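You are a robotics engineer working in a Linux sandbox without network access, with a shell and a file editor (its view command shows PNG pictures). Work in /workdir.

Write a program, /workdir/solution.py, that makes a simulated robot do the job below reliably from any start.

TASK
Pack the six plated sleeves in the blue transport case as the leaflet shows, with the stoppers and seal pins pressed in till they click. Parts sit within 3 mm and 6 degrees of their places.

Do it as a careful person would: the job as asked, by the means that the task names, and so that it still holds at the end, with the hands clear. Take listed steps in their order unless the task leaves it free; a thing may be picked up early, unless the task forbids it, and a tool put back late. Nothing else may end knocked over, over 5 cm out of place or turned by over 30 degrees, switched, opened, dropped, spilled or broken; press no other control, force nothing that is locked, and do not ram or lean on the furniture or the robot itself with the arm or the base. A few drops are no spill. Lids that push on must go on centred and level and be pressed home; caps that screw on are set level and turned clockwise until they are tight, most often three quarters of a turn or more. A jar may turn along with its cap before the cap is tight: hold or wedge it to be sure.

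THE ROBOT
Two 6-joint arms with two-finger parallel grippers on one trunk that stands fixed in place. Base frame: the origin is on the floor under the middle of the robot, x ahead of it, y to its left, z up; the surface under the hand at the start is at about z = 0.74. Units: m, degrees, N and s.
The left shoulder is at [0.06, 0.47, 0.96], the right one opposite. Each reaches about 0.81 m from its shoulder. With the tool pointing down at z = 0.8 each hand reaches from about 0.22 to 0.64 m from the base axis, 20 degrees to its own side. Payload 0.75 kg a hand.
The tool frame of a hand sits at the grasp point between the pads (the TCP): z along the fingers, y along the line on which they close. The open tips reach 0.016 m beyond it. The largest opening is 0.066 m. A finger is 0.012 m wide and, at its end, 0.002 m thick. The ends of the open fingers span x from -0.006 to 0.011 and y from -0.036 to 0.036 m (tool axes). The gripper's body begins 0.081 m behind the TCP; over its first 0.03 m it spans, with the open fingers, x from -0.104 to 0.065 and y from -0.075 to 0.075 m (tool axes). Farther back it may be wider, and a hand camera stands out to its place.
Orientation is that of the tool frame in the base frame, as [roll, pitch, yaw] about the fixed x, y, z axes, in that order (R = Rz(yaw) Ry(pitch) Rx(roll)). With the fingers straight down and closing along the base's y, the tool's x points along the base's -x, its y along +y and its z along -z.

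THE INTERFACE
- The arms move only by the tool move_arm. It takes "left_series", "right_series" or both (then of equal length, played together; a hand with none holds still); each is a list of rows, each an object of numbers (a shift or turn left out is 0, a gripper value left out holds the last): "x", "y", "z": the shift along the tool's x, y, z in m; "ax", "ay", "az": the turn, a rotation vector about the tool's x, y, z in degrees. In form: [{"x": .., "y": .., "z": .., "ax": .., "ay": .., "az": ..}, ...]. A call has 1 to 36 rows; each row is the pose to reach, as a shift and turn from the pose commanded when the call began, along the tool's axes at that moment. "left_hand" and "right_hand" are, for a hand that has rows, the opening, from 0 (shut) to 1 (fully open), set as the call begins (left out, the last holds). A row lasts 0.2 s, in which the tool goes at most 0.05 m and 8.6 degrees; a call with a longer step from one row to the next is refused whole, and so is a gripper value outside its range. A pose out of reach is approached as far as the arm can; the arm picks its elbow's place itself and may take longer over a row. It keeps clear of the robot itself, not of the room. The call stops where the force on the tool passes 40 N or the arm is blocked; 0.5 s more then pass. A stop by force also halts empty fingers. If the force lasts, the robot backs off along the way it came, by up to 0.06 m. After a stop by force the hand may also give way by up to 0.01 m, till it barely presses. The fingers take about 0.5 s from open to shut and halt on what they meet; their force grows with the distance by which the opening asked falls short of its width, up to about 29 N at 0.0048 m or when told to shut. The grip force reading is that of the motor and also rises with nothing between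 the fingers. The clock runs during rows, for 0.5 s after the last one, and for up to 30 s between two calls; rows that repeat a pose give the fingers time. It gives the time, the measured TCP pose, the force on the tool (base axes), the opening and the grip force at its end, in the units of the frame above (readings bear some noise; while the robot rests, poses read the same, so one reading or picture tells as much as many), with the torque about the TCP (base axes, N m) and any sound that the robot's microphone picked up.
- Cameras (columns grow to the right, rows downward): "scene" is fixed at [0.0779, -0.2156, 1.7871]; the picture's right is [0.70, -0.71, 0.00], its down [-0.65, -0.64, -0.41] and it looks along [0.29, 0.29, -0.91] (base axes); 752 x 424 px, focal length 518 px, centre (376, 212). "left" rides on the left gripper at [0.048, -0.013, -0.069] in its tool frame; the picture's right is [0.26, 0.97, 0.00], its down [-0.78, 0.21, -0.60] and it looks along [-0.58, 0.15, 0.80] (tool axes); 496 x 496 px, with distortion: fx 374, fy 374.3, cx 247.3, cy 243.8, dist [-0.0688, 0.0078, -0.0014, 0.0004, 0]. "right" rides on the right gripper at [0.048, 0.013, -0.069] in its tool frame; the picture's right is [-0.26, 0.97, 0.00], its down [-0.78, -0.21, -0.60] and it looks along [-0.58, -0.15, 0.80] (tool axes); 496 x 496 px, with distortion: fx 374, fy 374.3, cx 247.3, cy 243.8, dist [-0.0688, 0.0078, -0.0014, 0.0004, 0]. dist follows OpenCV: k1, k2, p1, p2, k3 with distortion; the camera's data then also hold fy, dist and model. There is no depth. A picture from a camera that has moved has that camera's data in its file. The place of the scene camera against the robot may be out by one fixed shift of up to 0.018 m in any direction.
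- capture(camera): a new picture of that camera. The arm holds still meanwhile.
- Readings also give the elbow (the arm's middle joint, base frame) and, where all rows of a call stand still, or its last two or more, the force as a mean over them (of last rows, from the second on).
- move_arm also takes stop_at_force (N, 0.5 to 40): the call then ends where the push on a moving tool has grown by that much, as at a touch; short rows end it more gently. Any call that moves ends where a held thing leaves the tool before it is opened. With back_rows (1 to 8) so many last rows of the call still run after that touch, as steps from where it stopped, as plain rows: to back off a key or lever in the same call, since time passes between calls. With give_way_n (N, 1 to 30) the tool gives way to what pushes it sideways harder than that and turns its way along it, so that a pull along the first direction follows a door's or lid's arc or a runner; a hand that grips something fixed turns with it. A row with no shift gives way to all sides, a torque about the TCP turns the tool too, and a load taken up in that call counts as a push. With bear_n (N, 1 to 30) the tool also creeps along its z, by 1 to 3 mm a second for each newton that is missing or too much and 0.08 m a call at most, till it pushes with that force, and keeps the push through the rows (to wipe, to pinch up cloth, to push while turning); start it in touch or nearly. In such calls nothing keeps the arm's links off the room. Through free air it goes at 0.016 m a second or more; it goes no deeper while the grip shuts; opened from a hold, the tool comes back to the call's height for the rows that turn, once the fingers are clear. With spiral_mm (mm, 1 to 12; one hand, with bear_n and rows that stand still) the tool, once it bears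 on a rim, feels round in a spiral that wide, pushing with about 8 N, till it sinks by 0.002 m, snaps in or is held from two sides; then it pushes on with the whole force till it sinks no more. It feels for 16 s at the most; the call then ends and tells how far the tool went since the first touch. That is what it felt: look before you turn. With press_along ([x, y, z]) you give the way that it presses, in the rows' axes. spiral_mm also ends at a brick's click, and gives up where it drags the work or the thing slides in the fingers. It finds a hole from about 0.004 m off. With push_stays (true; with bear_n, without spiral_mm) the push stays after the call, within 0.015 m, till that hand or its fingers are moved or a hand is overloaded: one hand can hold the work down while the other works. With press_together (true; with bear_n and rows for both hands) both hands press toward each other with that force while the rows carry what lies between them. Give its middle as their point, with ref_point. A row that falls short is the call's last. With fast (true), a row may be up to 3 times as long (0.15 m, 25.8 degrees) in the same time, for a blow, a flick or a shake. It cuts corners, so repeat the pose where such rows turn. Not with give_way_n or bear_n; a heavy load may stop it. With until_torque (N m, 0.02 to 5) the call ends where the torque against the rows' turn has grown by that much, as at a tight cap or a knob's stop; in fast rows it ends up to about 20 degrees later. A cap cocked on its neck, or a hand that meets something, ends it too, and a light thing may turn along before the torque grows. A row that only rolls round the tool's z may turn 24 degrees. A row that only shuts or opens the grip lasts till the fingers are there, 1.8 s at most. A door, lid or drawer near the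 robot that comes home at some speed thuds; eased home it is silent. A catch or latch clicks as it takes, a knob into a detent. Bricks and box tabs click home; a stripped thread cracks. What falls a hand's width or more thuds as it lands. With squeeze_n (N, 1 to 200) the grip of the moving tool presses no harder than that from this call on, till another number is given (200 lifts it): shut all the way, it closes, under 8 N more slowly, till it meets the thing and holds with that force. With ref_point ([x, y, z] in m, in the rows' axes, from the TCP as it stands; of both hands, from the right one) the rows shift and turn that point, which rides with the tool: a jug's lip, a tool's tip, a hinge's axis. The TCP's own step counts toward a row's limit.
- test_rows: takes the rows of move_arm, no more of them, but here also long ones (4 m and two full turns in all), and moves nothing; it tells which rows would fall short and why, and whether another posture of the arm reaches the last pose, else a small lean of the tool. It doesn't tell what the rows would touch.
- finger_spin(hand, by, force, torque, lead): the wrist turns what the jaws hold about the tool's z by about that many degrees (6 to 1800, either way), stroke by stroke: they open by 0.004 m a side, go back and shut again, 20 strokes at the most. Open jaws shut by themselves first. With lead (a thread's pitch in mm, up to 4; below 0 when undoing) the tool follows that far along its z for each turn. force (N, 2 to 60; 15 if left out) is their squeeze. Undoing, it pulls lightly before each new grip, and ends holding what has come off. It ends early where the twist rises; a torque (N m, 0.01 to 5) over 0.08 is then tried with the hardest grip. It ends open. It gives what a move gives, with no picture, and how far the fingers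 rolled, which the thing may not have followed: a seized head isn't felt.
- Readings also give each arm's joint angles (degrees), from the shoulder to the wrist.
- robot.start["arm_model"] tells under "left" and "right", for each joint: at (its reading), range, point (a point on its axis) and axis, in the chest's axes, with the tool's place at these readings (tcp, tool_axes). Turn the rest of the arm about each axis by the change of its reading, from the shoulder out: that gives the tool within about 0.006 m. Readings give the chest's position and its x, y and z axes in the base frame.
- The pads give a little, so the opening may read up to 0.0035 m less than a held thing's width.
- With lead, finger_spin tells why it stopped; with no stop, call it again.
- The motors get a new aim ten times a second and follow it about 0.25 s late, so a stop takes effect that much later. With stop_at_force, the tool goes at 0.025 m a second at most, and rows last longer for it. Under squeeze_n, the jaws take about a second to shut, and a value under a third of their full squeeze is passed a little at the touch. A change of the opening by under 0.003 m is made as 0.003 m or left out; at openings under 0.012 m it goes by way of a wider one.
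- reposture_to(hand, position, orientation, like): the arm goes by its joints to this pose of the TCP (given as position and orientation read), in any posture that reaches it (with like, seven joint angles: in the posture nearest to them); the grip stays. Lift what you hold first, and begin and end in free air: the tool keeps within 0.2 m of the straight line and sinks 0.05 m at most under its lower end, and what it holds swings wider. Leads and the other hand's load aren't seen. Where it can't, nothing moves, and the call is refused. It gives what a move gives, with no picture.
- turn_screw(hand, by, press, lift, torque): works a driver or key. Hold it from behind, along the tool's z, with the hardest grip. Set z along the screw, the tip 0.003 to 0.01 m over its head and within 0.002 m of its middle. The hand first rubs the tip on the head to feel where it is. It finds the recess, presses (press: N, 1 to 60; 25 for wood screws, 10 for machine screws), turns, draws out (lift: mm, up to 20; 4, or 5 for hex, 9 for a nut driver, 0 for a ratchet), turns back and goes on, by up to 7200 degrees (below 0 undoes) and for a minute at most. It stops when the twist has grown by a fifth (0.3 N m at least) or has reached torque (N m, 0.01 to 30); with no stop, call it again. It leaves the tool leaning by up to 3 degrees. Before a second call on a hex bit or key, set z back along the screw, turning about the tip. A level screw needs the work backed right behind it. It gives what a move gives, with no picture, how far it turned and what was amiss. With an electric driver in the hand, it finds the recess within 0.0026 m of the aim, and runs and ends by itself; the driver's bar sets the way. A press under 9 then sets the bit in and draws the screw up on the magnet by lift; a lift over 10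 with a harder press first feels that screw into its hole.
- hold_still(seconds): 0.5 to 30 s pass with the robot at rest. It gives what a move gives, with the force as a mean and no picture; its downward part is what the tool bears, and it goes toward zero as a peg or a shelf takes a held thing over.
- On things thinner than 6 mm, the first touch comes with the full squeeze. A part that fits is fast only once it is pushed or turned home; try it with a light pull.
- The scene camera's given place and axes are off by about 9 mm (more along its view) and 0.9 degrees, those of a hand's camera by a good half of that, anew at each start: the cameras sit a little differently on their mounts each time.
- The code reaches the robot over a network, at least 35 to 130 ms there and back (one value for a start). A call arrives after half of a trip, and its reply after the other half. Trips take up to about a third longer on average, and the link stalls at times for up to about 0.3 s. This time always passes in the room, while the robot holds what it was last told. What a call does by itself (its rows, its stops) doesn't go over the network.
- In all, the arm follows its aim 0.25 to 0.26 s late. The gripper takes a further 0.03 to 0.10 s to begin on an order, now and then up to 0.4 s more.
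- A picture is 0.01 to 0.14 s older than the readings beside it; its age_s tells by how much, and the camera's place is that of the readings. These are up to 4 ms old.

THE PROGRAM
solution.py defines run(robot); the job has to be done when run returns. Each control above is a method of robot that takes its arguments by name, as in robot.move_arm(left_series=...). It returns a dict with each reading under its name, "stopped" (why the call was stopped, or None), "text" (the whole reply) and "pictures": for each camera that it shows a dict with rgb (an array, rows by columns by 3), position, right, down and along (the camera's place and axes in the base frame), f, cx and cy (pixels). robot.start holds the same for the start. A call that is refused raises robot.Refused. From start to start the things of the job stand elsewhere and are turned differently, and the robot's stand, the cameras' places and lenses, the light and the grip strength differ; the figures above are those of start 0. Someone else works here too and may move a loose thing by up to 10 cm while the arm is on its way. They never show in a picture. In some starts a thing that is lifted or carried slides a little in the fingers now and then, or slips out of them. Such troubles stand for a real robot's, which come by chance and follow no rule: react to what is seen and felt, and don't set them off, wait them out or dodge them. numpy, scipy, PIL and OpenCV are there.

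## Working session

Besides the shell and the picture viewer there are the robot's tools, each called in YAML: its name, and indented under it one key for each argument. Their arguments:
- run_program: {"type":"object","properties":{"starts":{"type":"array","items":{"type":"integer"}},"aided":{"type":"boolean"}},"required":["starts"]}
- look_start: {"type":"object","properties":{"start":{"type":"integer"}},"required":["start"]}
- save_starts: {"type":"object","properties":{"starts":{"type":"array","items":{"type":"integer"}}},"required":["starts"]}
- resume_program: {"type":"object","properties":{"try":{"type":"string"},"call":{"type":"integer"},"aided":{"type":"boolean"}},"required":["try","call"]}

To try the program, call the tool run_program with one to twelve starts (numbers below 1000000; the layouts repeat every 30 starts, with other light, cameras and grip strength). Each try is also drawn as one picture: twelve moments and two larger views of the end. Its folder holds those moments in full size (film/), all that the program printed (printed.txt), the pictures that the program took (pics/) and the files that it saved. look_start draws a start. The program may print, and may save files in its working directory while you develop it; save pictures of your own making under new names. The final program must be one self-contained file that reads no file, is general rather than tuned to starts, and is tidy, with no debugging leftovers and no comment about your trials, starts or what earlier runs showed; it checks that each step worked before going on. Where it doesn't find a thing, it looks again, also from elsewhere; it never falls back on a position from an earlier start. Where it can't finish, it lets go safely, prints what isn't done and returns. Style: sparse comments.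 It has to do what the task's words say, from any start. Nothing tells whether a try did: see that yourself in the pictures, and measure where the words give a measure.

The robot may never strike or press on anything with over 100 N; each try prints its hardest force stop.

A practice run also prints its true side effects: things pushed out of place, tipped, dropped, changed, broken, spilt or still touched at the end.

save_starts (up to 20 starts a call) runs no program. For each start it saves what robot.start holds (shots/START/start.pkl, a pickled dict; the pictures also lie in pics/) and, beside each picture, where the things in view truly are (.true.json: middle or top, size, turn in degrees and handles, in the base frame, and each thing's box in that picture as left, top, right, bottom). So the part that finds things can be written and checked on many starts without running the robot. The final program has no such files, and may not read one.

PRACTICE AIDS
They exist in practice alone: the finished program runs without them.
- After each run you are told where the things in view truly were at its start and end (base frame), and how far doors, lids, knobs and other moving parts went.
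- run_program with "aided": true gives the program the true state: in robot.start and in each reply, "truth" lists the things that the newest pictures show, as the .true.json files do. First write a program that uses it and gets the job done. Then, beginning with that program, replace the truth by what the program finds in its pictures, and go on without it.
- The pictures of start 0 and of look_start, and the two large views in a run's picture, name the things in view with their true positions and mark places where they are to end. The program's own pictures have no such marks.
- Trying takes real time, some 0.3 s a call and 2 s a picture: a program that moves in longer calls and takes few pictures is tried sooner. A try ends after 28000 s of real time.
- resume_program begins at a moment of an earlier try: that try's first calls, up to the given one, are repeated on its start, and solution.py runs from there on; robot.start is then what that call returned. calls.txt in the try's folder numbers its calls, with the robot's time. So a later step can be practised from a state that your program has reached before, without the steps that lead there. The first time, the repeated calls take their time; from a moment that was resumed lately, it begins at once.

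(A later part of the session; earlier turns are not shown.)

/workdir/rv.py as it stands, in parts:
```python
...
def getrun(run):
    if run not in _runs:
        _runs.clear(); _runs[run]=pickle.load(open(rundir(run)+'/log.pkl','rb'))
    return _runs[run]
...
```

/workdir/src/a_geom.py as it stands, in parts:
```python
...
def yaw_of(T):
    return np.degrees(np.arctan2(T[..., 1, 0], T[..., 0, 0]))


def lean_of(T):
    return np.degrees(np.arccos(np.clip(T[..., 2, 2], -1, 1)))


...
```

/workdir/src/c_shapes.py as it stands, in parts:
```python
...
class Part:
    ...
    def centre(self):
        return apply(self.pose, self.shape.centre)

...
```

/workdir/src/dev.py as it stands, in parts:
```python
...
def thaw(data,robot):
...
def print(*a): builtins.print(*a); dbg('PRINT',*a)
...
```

View /workdir/runs/025_start28/film.png

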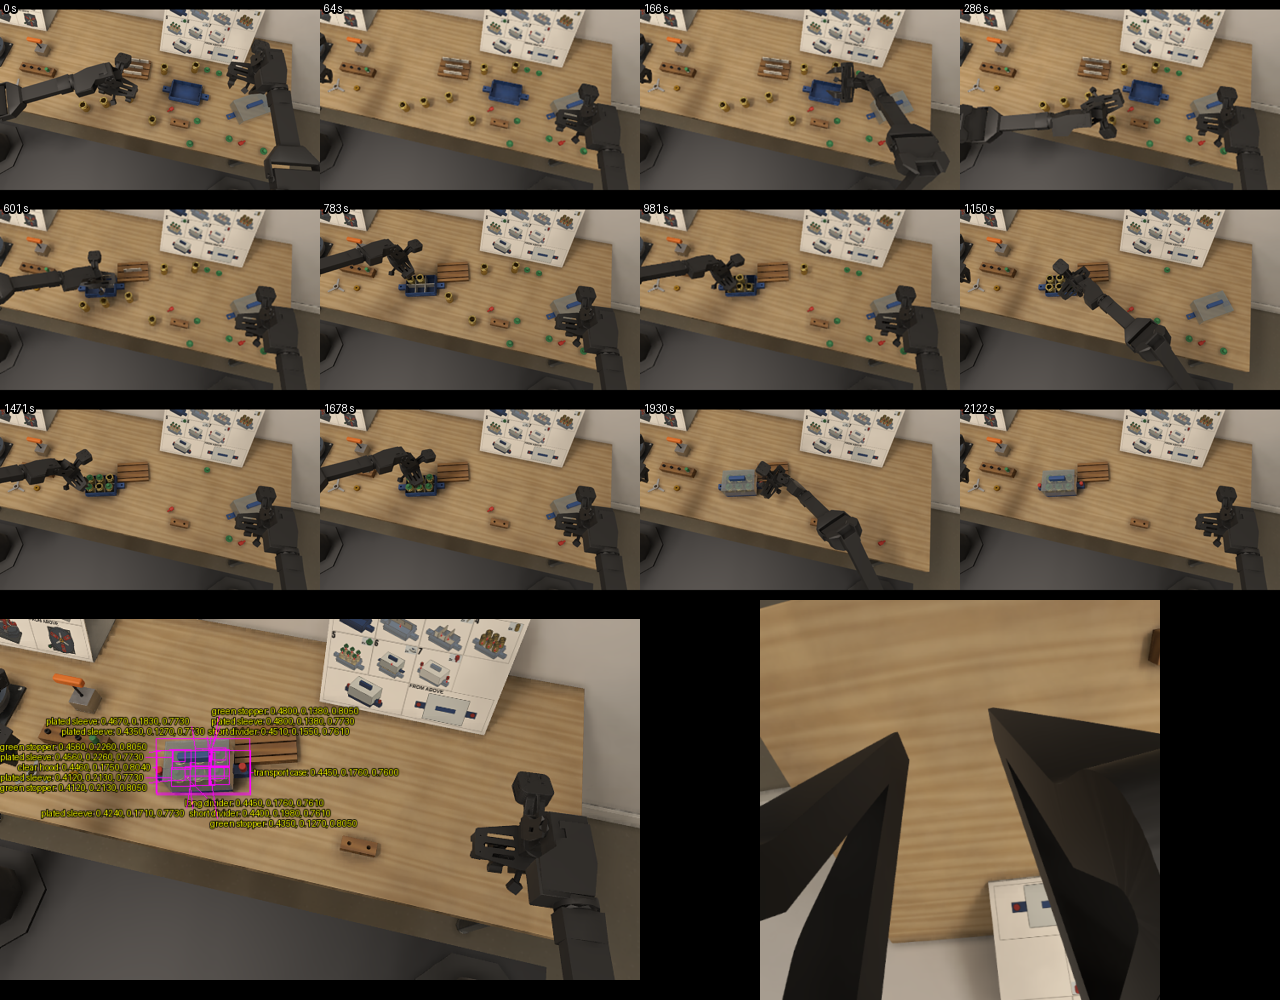

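```bash
cd /workdir && sed -n '/^== call 6[89][0-9].*hood/,/seal pin$/p' runs/025_start7/out.txt | grep -v "settle" | cut -c1-200 | head -150
```

```text
== call 688 t 1265.8 real 1101 hood
   right [ 0.61 -0.21  0.78] goal 0 cost 10.1 skew 0 grasp [18.  -0.  71.9] tilt 48
   measure 690 case 5 8 [-0.  -0.1 -0.  -0.  -0.   0. ] sd [3.99 2.11 1.34]
   measure 693 hood 75 106 [ 0.4  0.7  0.7 -0.   0.   0.8] sd [0.64 0.68 0.38]
   measure 695 hood 88 107 [-0.4 -0.1  0.4 -0.1 -0.1 -0.2] sd [0.47 0.41 0.29]
   gripped 0.0155 [-0.2  0.4 -0.5 -0.1  0.4  0.3] q [ 41.23  54.81  59.36 -52.85  65.39  99.58]
   in hand 702 hood [(31, 47), (31, 47), (44, 46)] [ 0.5 -0.5  1.2  1.6  6.   0.6] w 0.0155
== call 702 t 1297.1 real 1120 hood
   right [ 0.61 -0.21  0.81] goal 0 cost 8.4 skew 0 grasp [18.  -0.  71.9] tilt 48
   in hand 705 hood [(30, 45), (32, 46), (37, 42)] [ 0.   0.   0.1  0.  -0.2  0. ] w 0.0155
   off [ 0.6 -0.7 -0.4  0.3 -0.2  0.4]
    lower [ 0.12  1.06 34.38] Fz 1.7
    lower [ 0.5  -0.49 31.12] Fz 0.6
    lower [-0.22 -0.83 26.05] Fz 1.3
    lower [-0.38 -0.73 21.74] Fz 0.4
    lower [ 1.41  1.03 20.67] Fz 1.3
    lower [ 0.9   2.49 18.57] Fz 3.3
    lower [-0.09  0.64 17.66] Fz 3.6
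    lower [ 0.05  0.18 17.3 ] Fz 6.0
== call 715 t 1319.4 real 1136 hood
TROUBLE 715 the hood does not slide on
== call 716 t 1322.6 real 1138 hood
   right [0.5  0.08 0.87] goal 0 cost 8.6 skew 0 grasp [18.  -0.  71.9] tilt 48
   in hand 718 hood [(33, 46), (35, 46), (34, 46)] [-0.2 -0.  -0.1  0.   0.5 -0. ] w 0.0155
   off [ 1.   1.5 -1.5  0.2 -0.6  0. ]
    lower [-1.96 -0.14 30.08] Fz 0.7
    lower [ 1.01  0.36 27.72] Fz -0.4
    lower [ 0.27  0.74 25.5 ] Fz 0.7
    lower [ 0.19 -1.03 20.89] Fz -0.5
    lower [-0.39  0.38 18.13] Fz 0.9
    lower [-0.43 -0.96 13.16] Fz 0.7
    lower [ 1.    0.7  12.48] Fz 1.6
    lower [-0.7 -0.8  6.4] Fz -0.1
    lower [0.42 0.51 3.65] Fz 0.5
    lower [-0.16  0.2   0.84] Fz 0.8
    lower [-0.07 -0.42 24.33] Fz 2.1
    lower [ 1.36  0.53 24.4 ] Fz 2.5
    lower [ 1.62  0.88 24.45] Fz 3.7
    lower [ 1.56  1.24 24.41] Fz 5.3
== call 739 t 1349.1 real 1160 hood
TROUBLE 739 the hood does not slide on
== call 740 t 1352.2 real 1163 hood
   right [0.5  0.08 0.87] goal 0 cost 9.1 skew 0 grasp [18.  -0.  71.9] tilt 48
   in hand 742 hood [(35, 46), (35, 46), (35, 45)] [ 0.   0.  -0.   0.1  0.3  0. ] w 0.0155
   off [ 0.5 -0.   2.6  0.2 -0.   0.1]
    lower [ 1.29  0.3  31.64] Fz 1.3
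    lower [-0.12  0.38 27.73] Fz 1.5
    lower [ 0.19  0.47 24.42] Fz 1.9
    lower [-0.01  0.32 20.36] Fz 1.9
    lower [ 0.02 -0.19 16.54] Fz 1.6
    lower [-2.88 -1.27  7.6 ] Fz 0.6
    lower [ 0.02 -0.05  4.27] Fz 1.3
    lower [1.46 0.08 3.93] Fz 0.6
    lower [1.48 0.21 0.68] Fz 0.5
    lower [ 0.49  1.22 24.37] Fz 1.6
    lower [ 0.76  1.51 24.28] Fz 3.9
    lower [ 0.9   1.86 24.13] Fz 3.3
    lower [ 0.65  1.52 23.88] Fz 5.4
== call 763 t 1379.0 real 1186 hood
TROUBLE 763 the hood does not slide on
== call 764 t 1382.2 real 1188 hood
   right [0.5  0.08 0.88] goal 0 cost 9.4 skew 0 grasp [18.  -0.  71.9] tilt 48
   in hand 766 hood [(35, 46), (36, 46), (36, 46)] [ 0.   0.  -0.   0.   0.3 -0. ] w 0.0155
   off [-1.4 -2.   0.1  0.2 -0.2  0.3]
    lower [-0.43  0.02 32.45] Fz 0.4
    lower [-0.14  0.77 30.02] Fz 0.8
    lower [-0.36  0.55 26.81] Fz 1.0
    lower [-1.05 -0.94 20.48] Fz 0.3
    lower [ 2.58 -0.58 16.  ] Fz 0.3
    lower [ 1.82 -0.43 14.64] Fz 1.1
    lower [-2.04 -0.65  9.65] Fz -0.4
    lower [-1.09 -0.55  3.64] Fz 0.4
    lower [1.19 1.05 1.91] Fz 2.0
    lower [0.44 0.8  0.95] Fz 0.0
    lower [ 0.29 -0.11 24.03] Fz 2.7
    lower [ 1.92  1.17 24.97] Fz 3.5
    lower [ 1.66  1.29 24.57] Fz 4.5
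    lower [ 0.81  0.86 24.32] Fz 6.0
== call 785 t 1406.3 real 1209 hood
TROUBLE 785 the hood does not slide on
== call 786 t 1409.5 real 1211 hood
   right [0.5  0.08 0.88] goal 0 cost 8.4 skew 0 grasp [18.  -0.  71.9] tilt 48
   in hand 788 hood [(36, 46), (35, 45), (36, 45)] [ 0.  -0.  -0.1  0.   0.2  0. ] w 0.0155
   off [-0.4 -0.2  1.7 -0.3 -0.1 -0.1]
    lower [ 0.85 -0.55 29.65] Fz -4.9
    lower [-0.72 -0.06 23.43] Fz 0.2
    lower [ 1.29  0.9  24.46] Fz -4.3
    lower [ 1.22  0.   22.55] Fz -5.0
    lower [-0.12 -0.89 16.01] Fz -0.4
    lower [-0.76 -1.33 10.05] Fz -0.1
    lower [1.29 0.57 8.11] Fz 1.0
    lower [ 0.91 -0.24  5.2 ] Fz 0.3
    lower [-0.34 -1.08 -1.18] Fz 0.5
    lower [ 0.53 -0.53 22.68] Fz 1.3
    lower [-0.25 -1.04 19.45] Fz 0.8
    lower [ 1.48 -0.96 16.65] Fz 1.9
    lower [ 1.85 -0.52 14.  ] Fz 2.2
    lower [ 1.85 -0.68  9.93] Fz 1.3
    lower [1.79 0.01 7.13] Fz 2.9
    lower [1.72 0.06 6.18] Fz 3.2
    lower [1.72 0.49 5.94] Fz 3.6
    lower [1.7  0.9  5.04] Fz 3.8
    lower [1.35 2.3  3.95] Fz 4.3
    lower [1.35 2.3  3.85] Fz 5.9
   measure 819 case 52 72 [-0.3 -0.  -0.1  0.1 -0.   0.4] sd [0.57 2.09 0.54]
   measure 819 hood 52 72 [-1.1  1.2 -0.   0.  -0.  -0.1] sd [0.54 2.06 0.54]
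   SEAT [   0.    -0.    20.     0.1   -0.1 -179.9]
   TRUE clear hood [-1.   -0.07 44.  ] 0.0 [0.76, 0.848]
== call 820 t 1448.5 real 1250 seal pin
```

```bash
cd /workdir && cat rv.py && cat > t34.py <<'E'
from rv import *
r=getrun(sys.argv[1]); a,b=int(sys.argv[2]),int(sys.argv[3]); names=sys.argv[4:]
shots={n:s for n,_,s in r['shots']}
for name,k,x,n in r['log'][1:]:
    if a<=n<=b and name=='capture':
        T=x.get('truth') or []
        T=T['things'] if isinstance(T,dict) else T
        S=thaw(shots[n],None) if shots.get(n) else None
        print(n,k['camera'],[(t['name'],t['centre'],t['yaw'],t['foot_top_z'],{q:v for q,v in t.items() if 'tilt' in q or 'lean' in q}) for t in T if any(m in t['name'] for m in names)])
        if S: print('     bel',[(p.shape.name,p.centre.round(4).tolist(),round(float(yaw_of(p.pose)),1),round(float(lean_of(p.pose)),1)) for p in S.parts if any(m in p.shape.name for m in names)])
E
python3 t34.py 25_7 688 822 hood case
```

```text
# rv.py run cols scale call...  : overlay of believed state on the pictures
from devtools import *
import glob,sys
exec('\n'.join(open(f).read() for f in sorted(glob.glob('/workdir/src/[a-z]_*.py'))+['/workdir/src/dev.py']))
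Scene.see=_see
del print
def dbg(*a): print(*a)
_runs={}
def rundir(run):
    a,*b=str(run).split('_'); return glob.glob('/workdir/runs/%03d_*%s'%(int(a),'start'+b[0] if b else ''))[0]
def getrun(run):
    if run not in _runs:
        _runs.clear(); _runs[run]=pickle.load(open(rundir(run)+'/log.pkl','rb'))
    return _runs[run]
def shot(run,n):
    D=getrun(run); _,side,st=[s for s in D['shots'] if s[0]==n][0]
    S=thaw(st,None); arm=S.arms[side=='right']; x=[l for l in D['log'] if l[3]==n][0][2]
    p=dict(x['pictures'][side])
    if p['rgb'].ndim<3: p['rgb']=cv2.imdecode(p['rgb'],1)
    v=View(arm,p); v.n=n; return S,arm,v
def draw(run,n,scale=1,raw=False):
    S,arm,v=shot(run,n)
    P=[p for p in S.others() if p.shape is not LEAFLET and apply(v.from_world,p.centre)[2]>0 and norm(p.centre-v.pose[:3,3])<.45]
    im=canvas(v,scale) if raw else overlay(v,P,scale); cv2.putText(im,str(n),(5,20),0,.7,(0,255,0),2); return im
if __name__=='__main__':
    run,cols,scale=sys.argv[1],int(sys.argv[2]),float(sys.argv[3])
    sheet([draw(run,abs(int(n)),1,int(n)<0) for n in sys.argv[4:]],cols,'v/a.png',scale)
690 right [('transport case', [0.502, 0.077, 0.76], 86.0, [0.74, 0.78], {'tilt': 0}), ('clear hood', [0.615, -0.212, 0.784], -37.0, [0.74, 0.828], {'tilt': 0})]
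     bel [('case', [0.5004, 0.0782, 0.76], 86.3, 0.0), ('hood', [0.6145, -0.2114, 0.7839], 142.8, 0.1)]
693 right [('transport case', [0.502, 0.077, 0.76], 86.0, [0.74, 0.78], {'tilt': 0}), ('clear hood', [0.615, -0.212, 0.784], -37.0, [0.74, 0.828], {'tilt': 0})]
     bel [('case', [0.5004, 0.0782, 0.76], 86.3, 0.0), ('hood', [0.6145, -0.2114, 0.7839], 142.8, 0.1)]
695 right [('transport case', [0.502, 0.077, 0.76], 86.0, [0.74, 0.78], {'tilt': 0}), ('clear hood', [0.615, -0.212, 0.784], -37.0, [0.74, 0.828], {'tilt': 0})]
     bel [('case', [0.5004, 0.0782, 0.76], 86.3, 0.0), ('hood', [0.6149, -0.2107, 0.7839], 143.6, 0.1)]
702 right [('transport case', [0.502, 0.077, 0.76], 86.0, [0.74, 0.78], {'tilt': 0}), ('clear hood', [0.614, -0.213, 0.812], -37.0, [0.768, 0.857], {'tilt': 0})]
     bel [('case', [0.5004, 0.0782, 0.76], 86.3, 0.0), ('hood', [0.6134, -0.2108, 0.8129], 143.0, 0.1)]
705 right [('transport case', [0.502, 0.077, 0.76], 86.0, [0.74, 0.78], {'tilt': 0}), ('clear hood', [0.5, 0.079, 0.877], 88.0, [0.823, 0.932], {'tilt': 6})]
     bel [('case', [0.5004, 0.0782, 0.76], 86.3, 0.0), ('hood', [0.4995, 0.0776, 0.8746], -93.3, 0.4)]
718 right [('transport case', [0.502, 0.077, 0.76], 86.0, [0.74, 0.78], {'tilt': 0}), ('clear hood', [0.503, 0.078, 0.875], 88.0, [0.825, 0.926], {'tilt': 3})]
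     bel [('case', [0.5004, 0.0782, 0.76], 86.3, 0.0), ('hood', [0.5017, 0.0777, 0.8733], -93.7, 0.1)]
742 right [('transport case', [0.502, 0.077, 0.76], 86.0, [0.74, 0.78], {'tilt': 0}), ('clear hood', [0.501, 0.078, 0.879], 88.0, [0.828, 0.93], {'tilt': 4})]
     bel [('case', [0.5004, 0.0782, 0.76], 86.3, 0.0), ('hood', [0.5001, 0.0778, 0.8777], -93.6, 0.3)]
766 right [('transport case', [0.502, 0.077, 0.76], 86.0, [0.74, 0.78], {'tilt': 0}), ('clear hood', [0.5, 0.08, 0.877], 88.0, [0.826, 0.928], {'tilt': 4})]
     bel [('case', [0.5004, 0.0782, 0.76], 86.3, 0.0), ('hood', [0.4983, 0.08, 0.8751], -93.4, 0.2)]
788 right [('transport case', [0.502, 0.077, 0.76], 86.0, [0.74, 0.78], {'tilt': 0}), ('clear hood', [0.501, 0.079, 0.878], 88.0, [0.827, 0.93], {'tilt': 4})]
     bel [('case', [0.5004, 0.0782, 0.76], 86.3, 0.0), ('hood', [0.5004, 0.0788, 0.8767], -93.8, 0.3)]
819 right [('transport case', [0.502, 0.077, 0.76], 86.0, [0.74, 0.78], {'tilt': 0}), ('clear hood', [0.502, 0.076, 0.804], 86.0, [0.76, 0.848], {'tilt': 0})]
     bel [('case', [0.5004, 0.0782, 0.76], 86.3, 0.0), ('hood', [0.501, 0.0767, 0.8068], -93.5, 0.8)]
820 scene [('transport case', [0.502, 0.077, 0.76], 86.0, [0.74, 0.78], {'tilt': 0}), ('clear hood', [0.502, 0.076, 0.804], 86.0, [0.76, 0.848], {'tilt': 0})]
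```

```bash
cd /workdir && python3 rv.py 25_7 3 0.9 690 695 702 705 742 788 && echo ok
```

```text
ok
```

View /workdir/v/a.png

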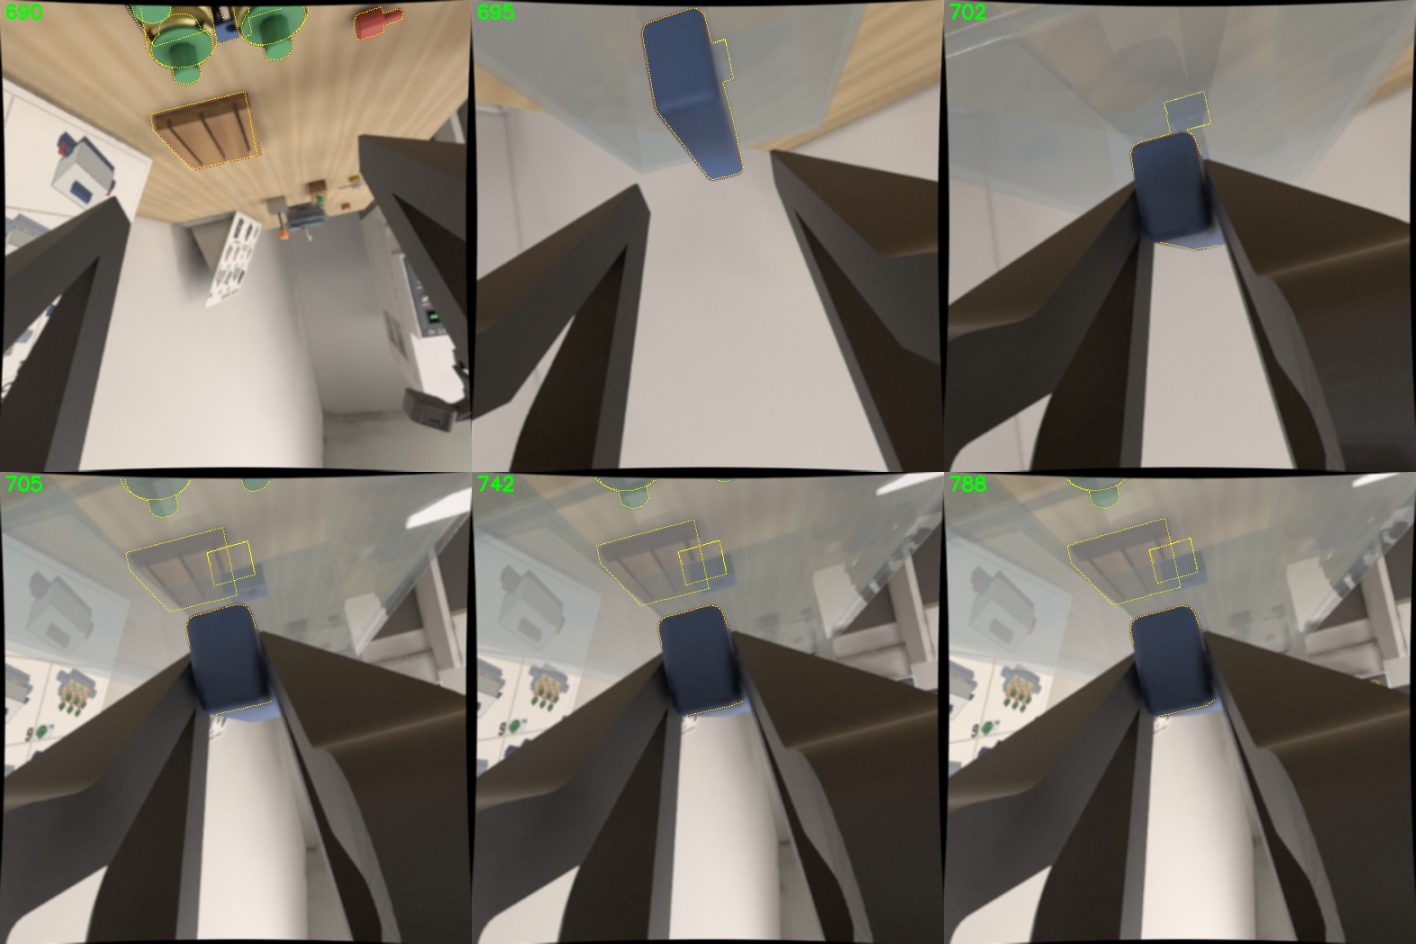

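```bash
cd /workdir && for d in runs/02[2345]_*; do echo "$d: $(grep 'in hand [0-9]* hood' $d/out.txt | sed 's/ *in hand //; s/ hood//; s/ w .*//; s/  */ /g' | tr '\n' '|' | cut -c1-420)"; done; grep -h "tilt" runs/02[345]_*/out.txt | grep -E " (69|7[0-9])\.[0-9]? *\]" | awk '{print $(NF-4),$NF}' | sort | uniq -c
```

```text
runs/022_start4: 
runs/023_start11: 712 [(106, 110), (106, 110), (106, 110)] [-0. 0. 0. 0.1 -0.2 0. ]|714 [(104, 106), (103, 106), (103, 106)] [ 0. 0. 0. 0. -0.1 0. ]|
runs/023_start12: 722 [(75, 101), (83, 102), (83, 102)] [ 0.4 -0. -0.3 -0.2 -0.7 -0.1]|724 [(81, 101), (81, 101), (79, 101)] [ 0. -0. -0.2 -0.1 0.1 0.1]|746 [(64, 74), (65, 75), (65, 75)] [-0.1 0. 0. -0. 0.1 0.1]|748 [(49, 62), (51, 63), (51, 64)] [-0.1 -0. 0. -0.1 -0.1 0. ]|
runs/023_start2: 677 [(93, 93), (93, 93), (93, 93)] [ 0. 0. -0.1 0.1 -0.7 0.1]|679 [(90, 93), (92, 94), (93, 94)] [-0. -0. -0. 0. 0.1 0. ]|699 [(76, 93), (76, 92), (77, 92)] [-0.1 -0. -0. 0. -0.2 0.1]|701 [(52, 57), (51, 56), (52, 57)] [-0. -0. -0. 0. 0. 0.1]|
runs/023_start4: 729 [(85, 102), (87, 102), (89, 102)] [ 0.2 -0. -0.2 -0.1 -0.8 0.2]|731 [(79, 98), (79, 97), (79, 97)] [ 0. -0. -0.1 0. 0.1 0.1]|
runs/023_start5: 714 [(69, 75), (69, 75), (68, 75)] [-0.3 0. 0. 0. -0. 0.1]|716 [(70, 75), (70, 76), (70, 76)] [ 0. 0. 0. -0. -0.2 0. ]|
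runs/023_start7: 
runs/023_start9: 
runs/024_start10: 147 [(14, 98), (47, 100), (75, 104)] [ 5.1 -0.9 7.7 1.8 2.5 -0.6]|151 [(89, 130), (96, 123), (92, 120)] [-0. 0.1 0.2 -0.6 -0.1 0.2]|155 [(90, 130), (97, 123), (90, 120)] [-0. 0. 0.1 -0.3 0.1 -0. ]|
runs/024_start12: 755 [(79, 99), (80, 99), (80, 99)] [ 0.5 -0. -0.2 -0.2 -0.6 -0.1]|757 [(82, 99), (94, 99), (91, 99)] [ 0.3 0.2 -0.8 -0.3 0.8 0.3]|778 [(90, 90), (90, 90), (90, 90)] [ 0.3 -0. 0. 0. -0.1 0.1]|780 [(47, 47), (47, 51), (47, 53)] [-0. -0. -0. -0. -0. 0.1]|
runs/024_start16: 
runs/024_start26: 412 [(80, 99), (80, 99), (67, 98)] [-0.2 0. -0.2 0. -0.8 -0.2]|414 [(79, 101), (80, 101), (70, 102)] [-0. -0. -0.1 0. -0.2 -0.1]|438 [(71, 99), (80, 99), (80, 100)] [ 0.2 0.1 -0.5 0.3 -0.8 0.3]|441 [(60, 98), (71, 100), (53, 103)] [ 0.5 0. -0.5 0. 1.6 -0.7]|445 [(76, 98), (76, 98), (70, 101)] [ 0. -0. -0. 0. 0.1 -0. ]|759 [(81, 105), (81, 105), (70, 109)] [ 0.3 -0. -0.1 0.1 -0.1 -0.2]|761 [(50, 50), (50, 50), (50, 51
runs/024_start28: 
runs/024_start6: 865 [(107, 107), (109, 109), (109, 109)] [-0.3 0.2 0.1 0. -0.2 -0. ]|868 [(77, 77), (77, 77), (76, 76)] [-0.1 -0. -0.1 0. 0.1 -0. ]|
runs/024_start9: 657 [(33, 55), (49, 62), (55, 61)] [ 2.3 -0.2 1.3 -0.9 5.4 -0.1]|660 [(40, 61), (41, 63), (42, 57)] [-0.1 0. 0.1 0.1 -0.3 0.1]|685 [(43, 60), (44, 60), (47, 61)] [-0.3 0.1 0.2 0.3 0.4 0.3]|707 [(48, 59), (52, 58), (52, 58)] [-0.5 0. -0. 0.2 1.1 0.2]|729 [(49, 58), (48, 56), (47, 57)] [-0.2 -0. -0.1 0. 0.6 0. ]|750 [(48, 56), (50, 57), (49, 58)] [-0.1 -0. -0.1 0. 0.6 -0. ]|
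runs/025_start10: 781 [(44, 65), (45, 65), (39, 61)] [-0.2 -0. -0.2 -0.1 -0. -0.1]|784 [(50, 65), (51, 66), (51, 62)] [ 0.1 -0. 0. -0.1 -0.1 -0.1]|808 [(74, 82), (73, 82), (75, 83)] [ 0.1 -0. 0.1 -0.1 -0.2 0. ]|810 [(74, 84), (74, 83), (75, 83)] [ 0. -0. 0.1 -0.1 -0.1 -0.1]|841 [(73, 84), (73, 84), (74, 84)] [-0. 0. -0.2 0.1 -1. -0.1]|
runs/025_start16: 739 [(68, 75), (68, 76), (68, 76)] [ 0.1 -0. -0.2 -0.1 -0.2 -0.1]|741 [(71, 76), (71, 76), (71, 76)] [ 0. 0. 0. 0. 0.1 -0. ]|
runs/025_start2: 714 [(82, 86), (83, 87), (82, 86)] [-0.1 0.1 0.1 0.2 -0.2 0.2]|716 [(76, 85), (79, 85), (83, 85)] [-0. -0. 0. 0. -0. 0.1]|737 [(72, 88), (73, 89), (72, 89)] [ 0.1 0. -0.1 0.1 -0.2 0.2]|739 [(50, 64), (49, 63), (46, 56)] [-0.1 -0. -0. -0. 0.3 0.1]|
runs/025_start27: 688 [(25, 38), (25, 38), (26, 38)] [-0.1 -0. -0.1 -0. 0.3 -0. ]|691 [(32, 38), (32, 38), (33, 38)] [-0.1 0. -0.1 0. -0.5 0. ]|
runs/025_start28: 909 [(6, 126), (60, 125), (106, 135)] [ 2.2 -1.9 -2.6 4.4 -2.6 -1.6]|912 [(64, 124), (65, 125), (86, 116)] [ 1.5 2.3 -3. -4.2 3.3 2.1]|916 [(69, 114), (70, 116), (69, 116)] [-0. 0. 0. 0. 0. -0.]|920 [(69, 115), (71, 116), (70, 115)] [-0. -0. 0. -0. -0. -0.]|949 [(106, 106), (107, 107), (108, 108)] [-0.3 -0.1 -0.1 -0.1 -0.1 0.1]|951 [(51, 51), (50, 50), (50, 50)] [-0.1 -0. 0. -0.1 -0. 0.1]|
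runs/025_start29: 935 [(84, 110), (83, 110), (82, 109)] [ 0.4 0. -0. -0. 0.1 -0.2]|937 [(65, 98), (65, 98), (65, 98)] [-0. 0. 0. 0. -0.1 0. ]|962 [(93, 105), (93, 105), (92, 106)] [-0.1 -0. 0.1 0.1 0. 0.1]|964 [(74, 106), (76, 109), (73, 110)] [-0.1 0. -0. -0.1 -0.3 0. ]|
runs/025_start3: 728 [(120, 122), (118, 120), (117, 120)] [-0.1 0. -0.1 0.1 0.1 0.2]|730 [(113, 116), (113, 115), (114, 117)] [ 0. 0.1 0. -0. -0. -0. ]|
runs/025_start7: 702 [(31, 47), (31, 47), (44, 46)] [ 0.5 -0.5 1.2 1.6 6. 0.6]|705 [(30, 45), (32, 46), (37, 42)] [ 0. 0. 0.1 0. -0.2 0. ]|718 [(33, 46), (35, 46), (34, 46)] [-0.2 -0. -0.1 0. 0.5 -0. ]|742 [(35, 46), (35, 46), (35, 45)] [ 0. 0. -0. 0.1 0.3 0. ]|766 [(35, 46), (36, 46), (36, 46)] [ 0. 0. -0. 0. 0.3 -0. ]|788 [(36, 46), (35, 45), (36, 45)] [ 0. -0. -0.1 0. 0.2 0. ]|
      6 0. 10
      4 0. 15
      8 0. 20
      6 0. 25
      8 0. 30
      8 0. 35
      1 0. 40
      9 0. 48
      3 0. 50
      2 [-18. 48
      6 [18. 48
```

```bash
cd /workdir && for d in runs/02[2345]_*; do grep -H 'in hand' $d/out.txt; done | python3 -c "
import sys,re
import numpy as np
for l in sys.stdin:
    m=re.match(r'runs/(\S+)/out.txt: +in hand (\d+) (.*?) (\[\(.*?\)\]) \[(.*?)\] w (\S+)',l)
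    if not m: continue
    x=np.array(m[5].split(),float)
    if abs(x[:3]).max()>1.5 or abs(x[3:]).max()>2.5: print(m[1],m[2],m[3],m[4],x,m[6])
"
```

```text
023_start2 555 stopper [(42, 58), (50, 58), (53, 58)] [-0.2  0.3 -0.5 -0.6 -2.7  0.3] 0.0124
023_start2 597 stopper [(23, 59), (46, 57), (46, 58)] [-1.1  0.2  0.5 -0.2 -2.8  0.2] 0.0124
023_start2 637 stopper [(22, 58), (49, 59), (50, 59)] [-1.3 -0.2 -0.2  0.5 -3.1 -0.5] 0.0124
023_start4 634 stopper [(31, 40), (37, 42), (36, 45)] [ 0.2  0.1 -0.4 -0.2 -2.7  0. ] 0.0125
023_start4 672 stopper [(20, 22), (34, 37), (32, 35)] [-0.1  0.1 -1.   0.2 -2.7 -0.1] 0.0122
023_start5 120 case [(69, 87), (167, 167), (169, 169)] [-1.1 -0.1 -1.8 -2.2 -3.3  0.8] 0.0022
023_start5 122 case [(59, 170), (177, 177), (176, 177)] [ 2.4  0.5  3.2 -0.4  4.7  0.5] 0.0022
023_start5 226 short divider [(48, 61), (58, 63), (58, 63)] [ 0.5 -0.1  0.3 -0.1  3.5  0.2] 0.0019
023_start9 619 stopper [(0, 7), (8, 8), (8, 8)] [-2.2  0.1 -1.7 -0.  -0.5  0. ] 0.0125
024_start10 147 hood [(14, 98), (47, 100), (75, 104)] [ 5.1 -0.9  7.7  1.8  2.5 -0.6] 0.0156
024_start10 263 seal pin [(1, 38), (15, 37), (35, 36)] [-6.1  0.3  2.2  0.3  0.5  0.4] 0.0164
024_start10 606 stopper [(44, 67), (53, 64), (53, 64)] [-0.7 -0.1 -0.2  0.4 -2.7 -0.3] 0.0124
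024_start10 789 stopper [(39, 66), (51, 65), (49, 65)] [-0.4  0.2  0.1 -0.5 -3.   0.5] 0.0124
024_start12 147 seal pin [(0, 26), (13, 25), (15, 24)] [-1.8 -0.3  0.3 -0.2  0.7  0. ] 0.0164
024_start12 150 seal pin [(1, 27), (13, 25), (15, 24)] [-1.6 -0.2  0.2 -0.2  0.3  0. ] 0.0164
024_start12 871 seal pin [(25, 35), (31, 37), (31, 39)] [-0.  -0.  -0.3 -0.2 -3.  -0.3] 0.0164
024_start26 313 sleeve [(91, 130), (119, 131), (122, 130)] [ 0.8 -0.1 -1.9  0.6 -0.1 -0.3] 0.0338
024_start26 465 stopper [(35, 48), (42, 49), (45, 49)] [ 0.1  0.1 -0.2 -0.3 -3.1  0.3] 0.0125
024_start6 631 stopper [(37, 66), (55, 65), (53, 66)] [-0.3 -0.2  0.   0.9 -2.8 -0.6] 0.0124
024_start6 740 stopper [(48, 69), (59, 70), (56, 70)] [-0.1 -0.2  0.1  0.9 -2.7 -0.9] 0.0124
024_start6 942 seal pin [(35, 56), (43, 55), (48, 55)] [-1.   0.2  0.2  0.  -3.6  0.2] 0.0166
024_start9 657 hood [(33, 55), (49, 62), (55, 61)] [ 2.3 -0.2  1.3 -0.9  5.4 -0.1] 0.0156
025_start10 701 stopper [(39, 58), (48, 59), (47, 58)] [-1.3  0.   0.1 -0.3 -3.   0.2] 0.0124
025_start10 895 seal pin [(42, 61), (54, 64), (60, 62)] [-0.6 -0.2  0.8 -0.1  2.7 -0. ] 0.0164
025_start16 861 seal pin [(7, 54), (47, 56), (50, 58)] [-0.7  0.1 -2.1 -0.7  1.1  1.2] 0.0164
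025_start16 890 seal pin [(48, 66), (61, 70), (61, 69)] [ 0.6 -0.2  0.1  0.1  5.6 -0.7] 0.0164
025_start2 523 stopper [(37, 54), (46, 51), (45, 52)] [-0.8  0.1 -0.2 -0.4 -2.9  0.3] 0.0127
025_start2 592 stopper [(36, 62), (50, 63), (45, 61)] [-1.   0.  -0.   0.1 -2.7 -0.1] 0.0124
025_start27 528 stopper [(49, 53), (58, 59), (59, 61)] [-0.1 -0.2  0.4  0.1  2.8 -0. ] 0.0126
025_start27 640 stopper [(44, 58), (51, 57), (51, 58)] [-0.5  0.1 -0.4  0.  -2.7 -0.1] 0.0126
025_start27 795 seal pin [(20, 34), (28, 36), (30, 36)] [-0.4 -0.1 -0.2  0.1 -2.7 -0. ] 0.0164
025_start28 184 case [(0, 48), (47, 47), (59, 59)] [ 1.  -0.7  1.9  1.4 -0.3 -1. ] 0.0024
025_start28 909 hood [(6, 126), (60, 125), (106, 135)] [ 2.2 -1.9 -2.6  4.4 -2.6 -1.6] 0.0154
025_start28 912 hood [(64, 124), (65, 125), (86, 116)] [ 1.5  2.3 -3.  -4.2  3.3  2.1] 0.0154
025_start28 1059 seal pin [(17, 31), (30, 30), (29, 29)] [ 0.2 -0.  -0.6  0.1 -3.2 -0.3] 0.0165
025_start29 383 sleeve [(50, 99), (83, 98), (83, 98)] [ 0.8 -0.1  1.8 -0.2  0.2  0. ] 0.0335
025_start29 538 stopper [(23, 64), (61, 65), (61, 66)] [ 0.5 -0.1  2.   0.3 -2.1 -0.1] 0.0127
025_start3 131 case [(103, 199), (194, 206), (192, 205)] [ 0.5 -0.1  0.6  0.   4.9  0.3] 0.0024
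025_start3 379 sleeve [(76, 127), (107, 128), (105, 127)] [ 1.7 -0.  -1.2  0.4 -1.7  0.2] 0.0338
025_start3 481 stopper [(10, 68), (50, 70), (51, 71)] [ 1.   0.1  2.2 -0.5  0.9  0.2] 0.0127
025_start7 702 hood [(31, 47), (31, 47), (44, 46)] [ 0.5 -0.5  1.2  1.6  6.   0.6] 0.0155
```

```bash
cd /workdir && sed -n '/^== call 8[89][0-9].*hood/,/seal pin$/p' runs/025_start28/out.txt | grep -v "settle" | cut -c1-200 | head -70; python3 t34.py 25_28 895 952 hood; python3 rv.py 25_28 3 0.9 900 902 909 912 916 920 && echo ok
```

```text
== call 894 t 1737.6 real 1350 hood
   right [ 0.49 -0.52  0.78] goal None cost 7.9 skew 0 grasp [ 0.   0.  69.7] tilt 10
   measure 898 hood 118 159 [-0.2 -0.3  0.4 -0.  -0.  -0. ] sd [0.2  0.3  0.27]
   measure 900 hood 110 118 [ 1.1 -3.6 -3.7 -0.4  0.5  0.1] sd [0.36 0.53 0.63]
   gripped 0.0154 [ 0.3 -0.6 -0.5  0.2 -0.1  0.1] q [ -1.34  24.6  104.24 -16.2   47.51  61.38]
   in hand 909 hood [(6, 126), (60, 125), (106, 135)] [ 2.2 -1.9 -2.6  4.4 -2.6 -1.6] w 0.0154
== call 909 t 1769.4 real 1365 hood
   right [ 0.49 -0.52  0.81] goal None cost 7.7 skew 0 grasp [ 0.   0.  69.7] tilt 10
   in hand 912 hood [(64, 124), (65, 125), (86, 116)] [ 1.5  2.3 -3.  -4.2  3.3  2.1] w 0.0154
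   off [ 4.8 -7.1  4.6 -4.1 -3.2 -1.1]
   in hand 916 hood [(69, 114), (70, 116), (69, 116)] [-0.  0.  0.  0.  0. -0.] w 0.0154
   off [ 0.5  0.   0.6 -1.9 -2.3  0.2]
   in hand 920 hood [(69, 115), (71, 116), (70, 115)] [-0. -0.  0. -0. -0. -0.] w 0.0154
   off [-1.  -0.5 -0.3 -2.  -2.  -0. ]
    bring [-0.9 -0.9  0.1 -0.2 -0.  -0. ] Fz -5.7
    lower [-0.66  0.31  1.33] Fz 2.0
    lower [-1.45 -0.65  1.23] Fz -0.4
    lower [-1.07 -0.16  1.23] Fz -0.1
    lower [-0.35  0.46  1.33] Fz -0.4
    lower [0.63 1.64 1.56] Fz 1.7
== call 931 t 1800.7 real 1386 hood
   left [0.35 0.   0.78] goal 0 cost 3.9 skew 0 grasp [ 0.   0.  69.7] tilt 10
   measure 935 case 92 100 [-0.1 -0.6 -1.5  0.1  0.  -0. ] sd [0.27 0.81 0.5 ]
   measure 937 hood 100 116 [ 1.   1.9 -0.2 -0.1  0.   0.4] sd [0.3  0.35 0.52]
   measure 939 hood 123 123 [-0.5  1.1  0.3 -0.   0.1 -0.1] sd [0.16 0.29 0.39]
   gripped 0.0154 [-0.5  0.8  0.8 -0.4 -0.1 -0.3] q [-55.98  41.69  72.    -7.04  58.38  20.38]
   in hand 949 hood [(106, 106), (107, 107), (108, 108)] [-0.3 -0.1 -0.1 -0.1 -0.1  0.1] w 0.0154
== call 949 t 1837.7 real 1404 hood
   left [0.35 0.01 0.81] goal 0 cost 3.8 skew 0 grasp [ 0.   0.  69.7] tilt 10
   in hand 951 hood [(51, 51), (50, 50), (50, 50)] [-0.1 -0.   0.  -0.1 -0.   0.1] w 0.0154
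   off [0.6 0.4 0.8 0.  0.  0.3]
    lower [-0.14 -1.27 32.35] Fz 1.8
    lower [ 0.49 -1.48 29.2 ] Fz 1.0
    lower [-0.67  0.48 25.78] Fz 0.8
    lower [-0.77  1.04 22.36] Fz -1.1
    lower [ 0.84  0.1  19.94] Fz 1.1
    lower [-0.19  0.35 16.06] Fz -1.7
    lower [-0.04 -0.64 11.85] Fz 0.8
    lower [ 0.37 -0.62  8.57] Fz 1.9
    lower [ 0.98 -0.    3.87] Fz 0.6
    lower [-0.11  1.01 -1.13] Fz 0.6
    lower [ 0.51 -0.93 22.39] Fz 2.3
    lower [-0.37  0.08 18.6 ] Fz 1.6
    lower [ 0.31  0.92 15.21] Fz -0.1
    lower [ 1.15  0.52 11.31] Fz 1.1
    lower [1.17 0.36 6.89] Fz 2.1
    lower [0.42 0.51 3.82] Fz 2.3
    lower [0.37 0.24 1.1 ] Fz 1.8
    lower [0.6  0.36 1.02] Fz 5.8
   measure 977 case 22 22 [ 0.   0.3 -0.1  0.   0.   0.2] sd [0.96 1.24 1.32]
   measure 977 hood 21 21 [-0.6 -0.4 -0.1  0.  -0.   0.1] sd [1.02 1.23 1.31]
   SEAT [  -0.1   -0.    19.9    0.    -0.  -180. ]
   TRUE clear hood [ 0.97 -0.26 44.  ] 180.0 [0.76, 0.848]
== call 978 t 1873.4 real 1430 seal pin
898 right [('clear hood', [0.486, -0.519, 0.784], -58.0, [0.74, 0.828], {'tilt': 0})]
     bel [('hood', [0.4919, -0.5173, 0.784], 122.3, 0.1)]
900 right [('clear hood', [0.486, -0.519, 0.784], -58.0, [0.74, 0.828], {'tilt': 0})]
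     bel [('hood', [0.4916, -0.5176, 0.784], 122.3, 0.1)]
909 right [('clear hood', [0.484, -0.52, 0.815], -58.0, [0.771, 0.86], {'tilt': 0})]
     bel [('hood', [0.4919, -0.5219, 0.812], 122.2, 0.9)]
912 right [('clear hood', [0.341, -0.004, 0.803], 99.0, [0.751, 0.856], {'tilt': 5})]
     bel [('hood', [0.35, 0.0009, 0.8014], -79.8, 0.4)]
916 right [('clear hood', [0.346, 0.0, 0.8], 100.0, [0.75, 0.849], {'tilt': 3})]
     bel [('hood', [0.3513, 0.0014, 0.8005], -79.8, 3.0)]
920 right [('clear hood', [0.345, 0.001, 0.799], 100.0, [0.75, 0.848], {'tilt': 3})]
     bel [('hood', [0.3505, 0.0026, 0.7996], -80.0, 2.8)]
935 left [('clear hood', [0.345, 0.0, 0.784], 100.0, [0.74, 0.828], {'tilt': 0})]
     bel [('hood', [0.35, 0.0, 0.7839], -80.0, 0.0)]
937 left [('clear hood', [0.345, 0.0, 0.784], 100.0, [0.74, 0.828], {'tilt': 0})]
     bel [('hood', [0.35, 0.0, 0.7839], -80.0, 0.0)]
939 left [('clear hood', [0.345, 0.0, 0.784], 100.0, [0.74, 0.828], {'tilt': 0})]
     bel [('hood', [0.351, 0.0019, 0.7839], -79.6, 0.0)]
949 left [('clear hood', [0.346, 0.001, 0.812], 101.0, [0.767, 0.856], {'tilt': 0})]
     bel [('hood', [0.351, 0.0054, 0.8121], -79.2, 0.3)]
951 left [('clear hood', [0.446, 0.174, 0.876], 105.0, [0.831, 0.92], {'tilt': 0})]
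     bel [('hood', [0.4515, 0.1784, 0.8757], -74.5, 0.1)]Traceback (most recent call last):
  File "/workdir/rv.py", line 27, in <module>
    sheet([draw(run,abs(int(n)),1,int(n)<0) for n in sys.argv[4:]],cols,'v/a.png',scale)
           ~~~~^^^^^^^^^^^^^^^^^^^^^^^^^^^^
  File "/workdir/rv.py", line 22, in draw
    S,arm,v=shot(run,n)
            ~~~~^^^^^^^
  File "/workdir/rv.py", line 16, in shot
    D=getrun(run); _,side,st=[s for s in D['shots'] if s[0]==n][0]
                             ~~~~~~~~~~~~~~~~~~~~~~~~~~~~~~~~~~^^^
IndexError: list index out of range
```

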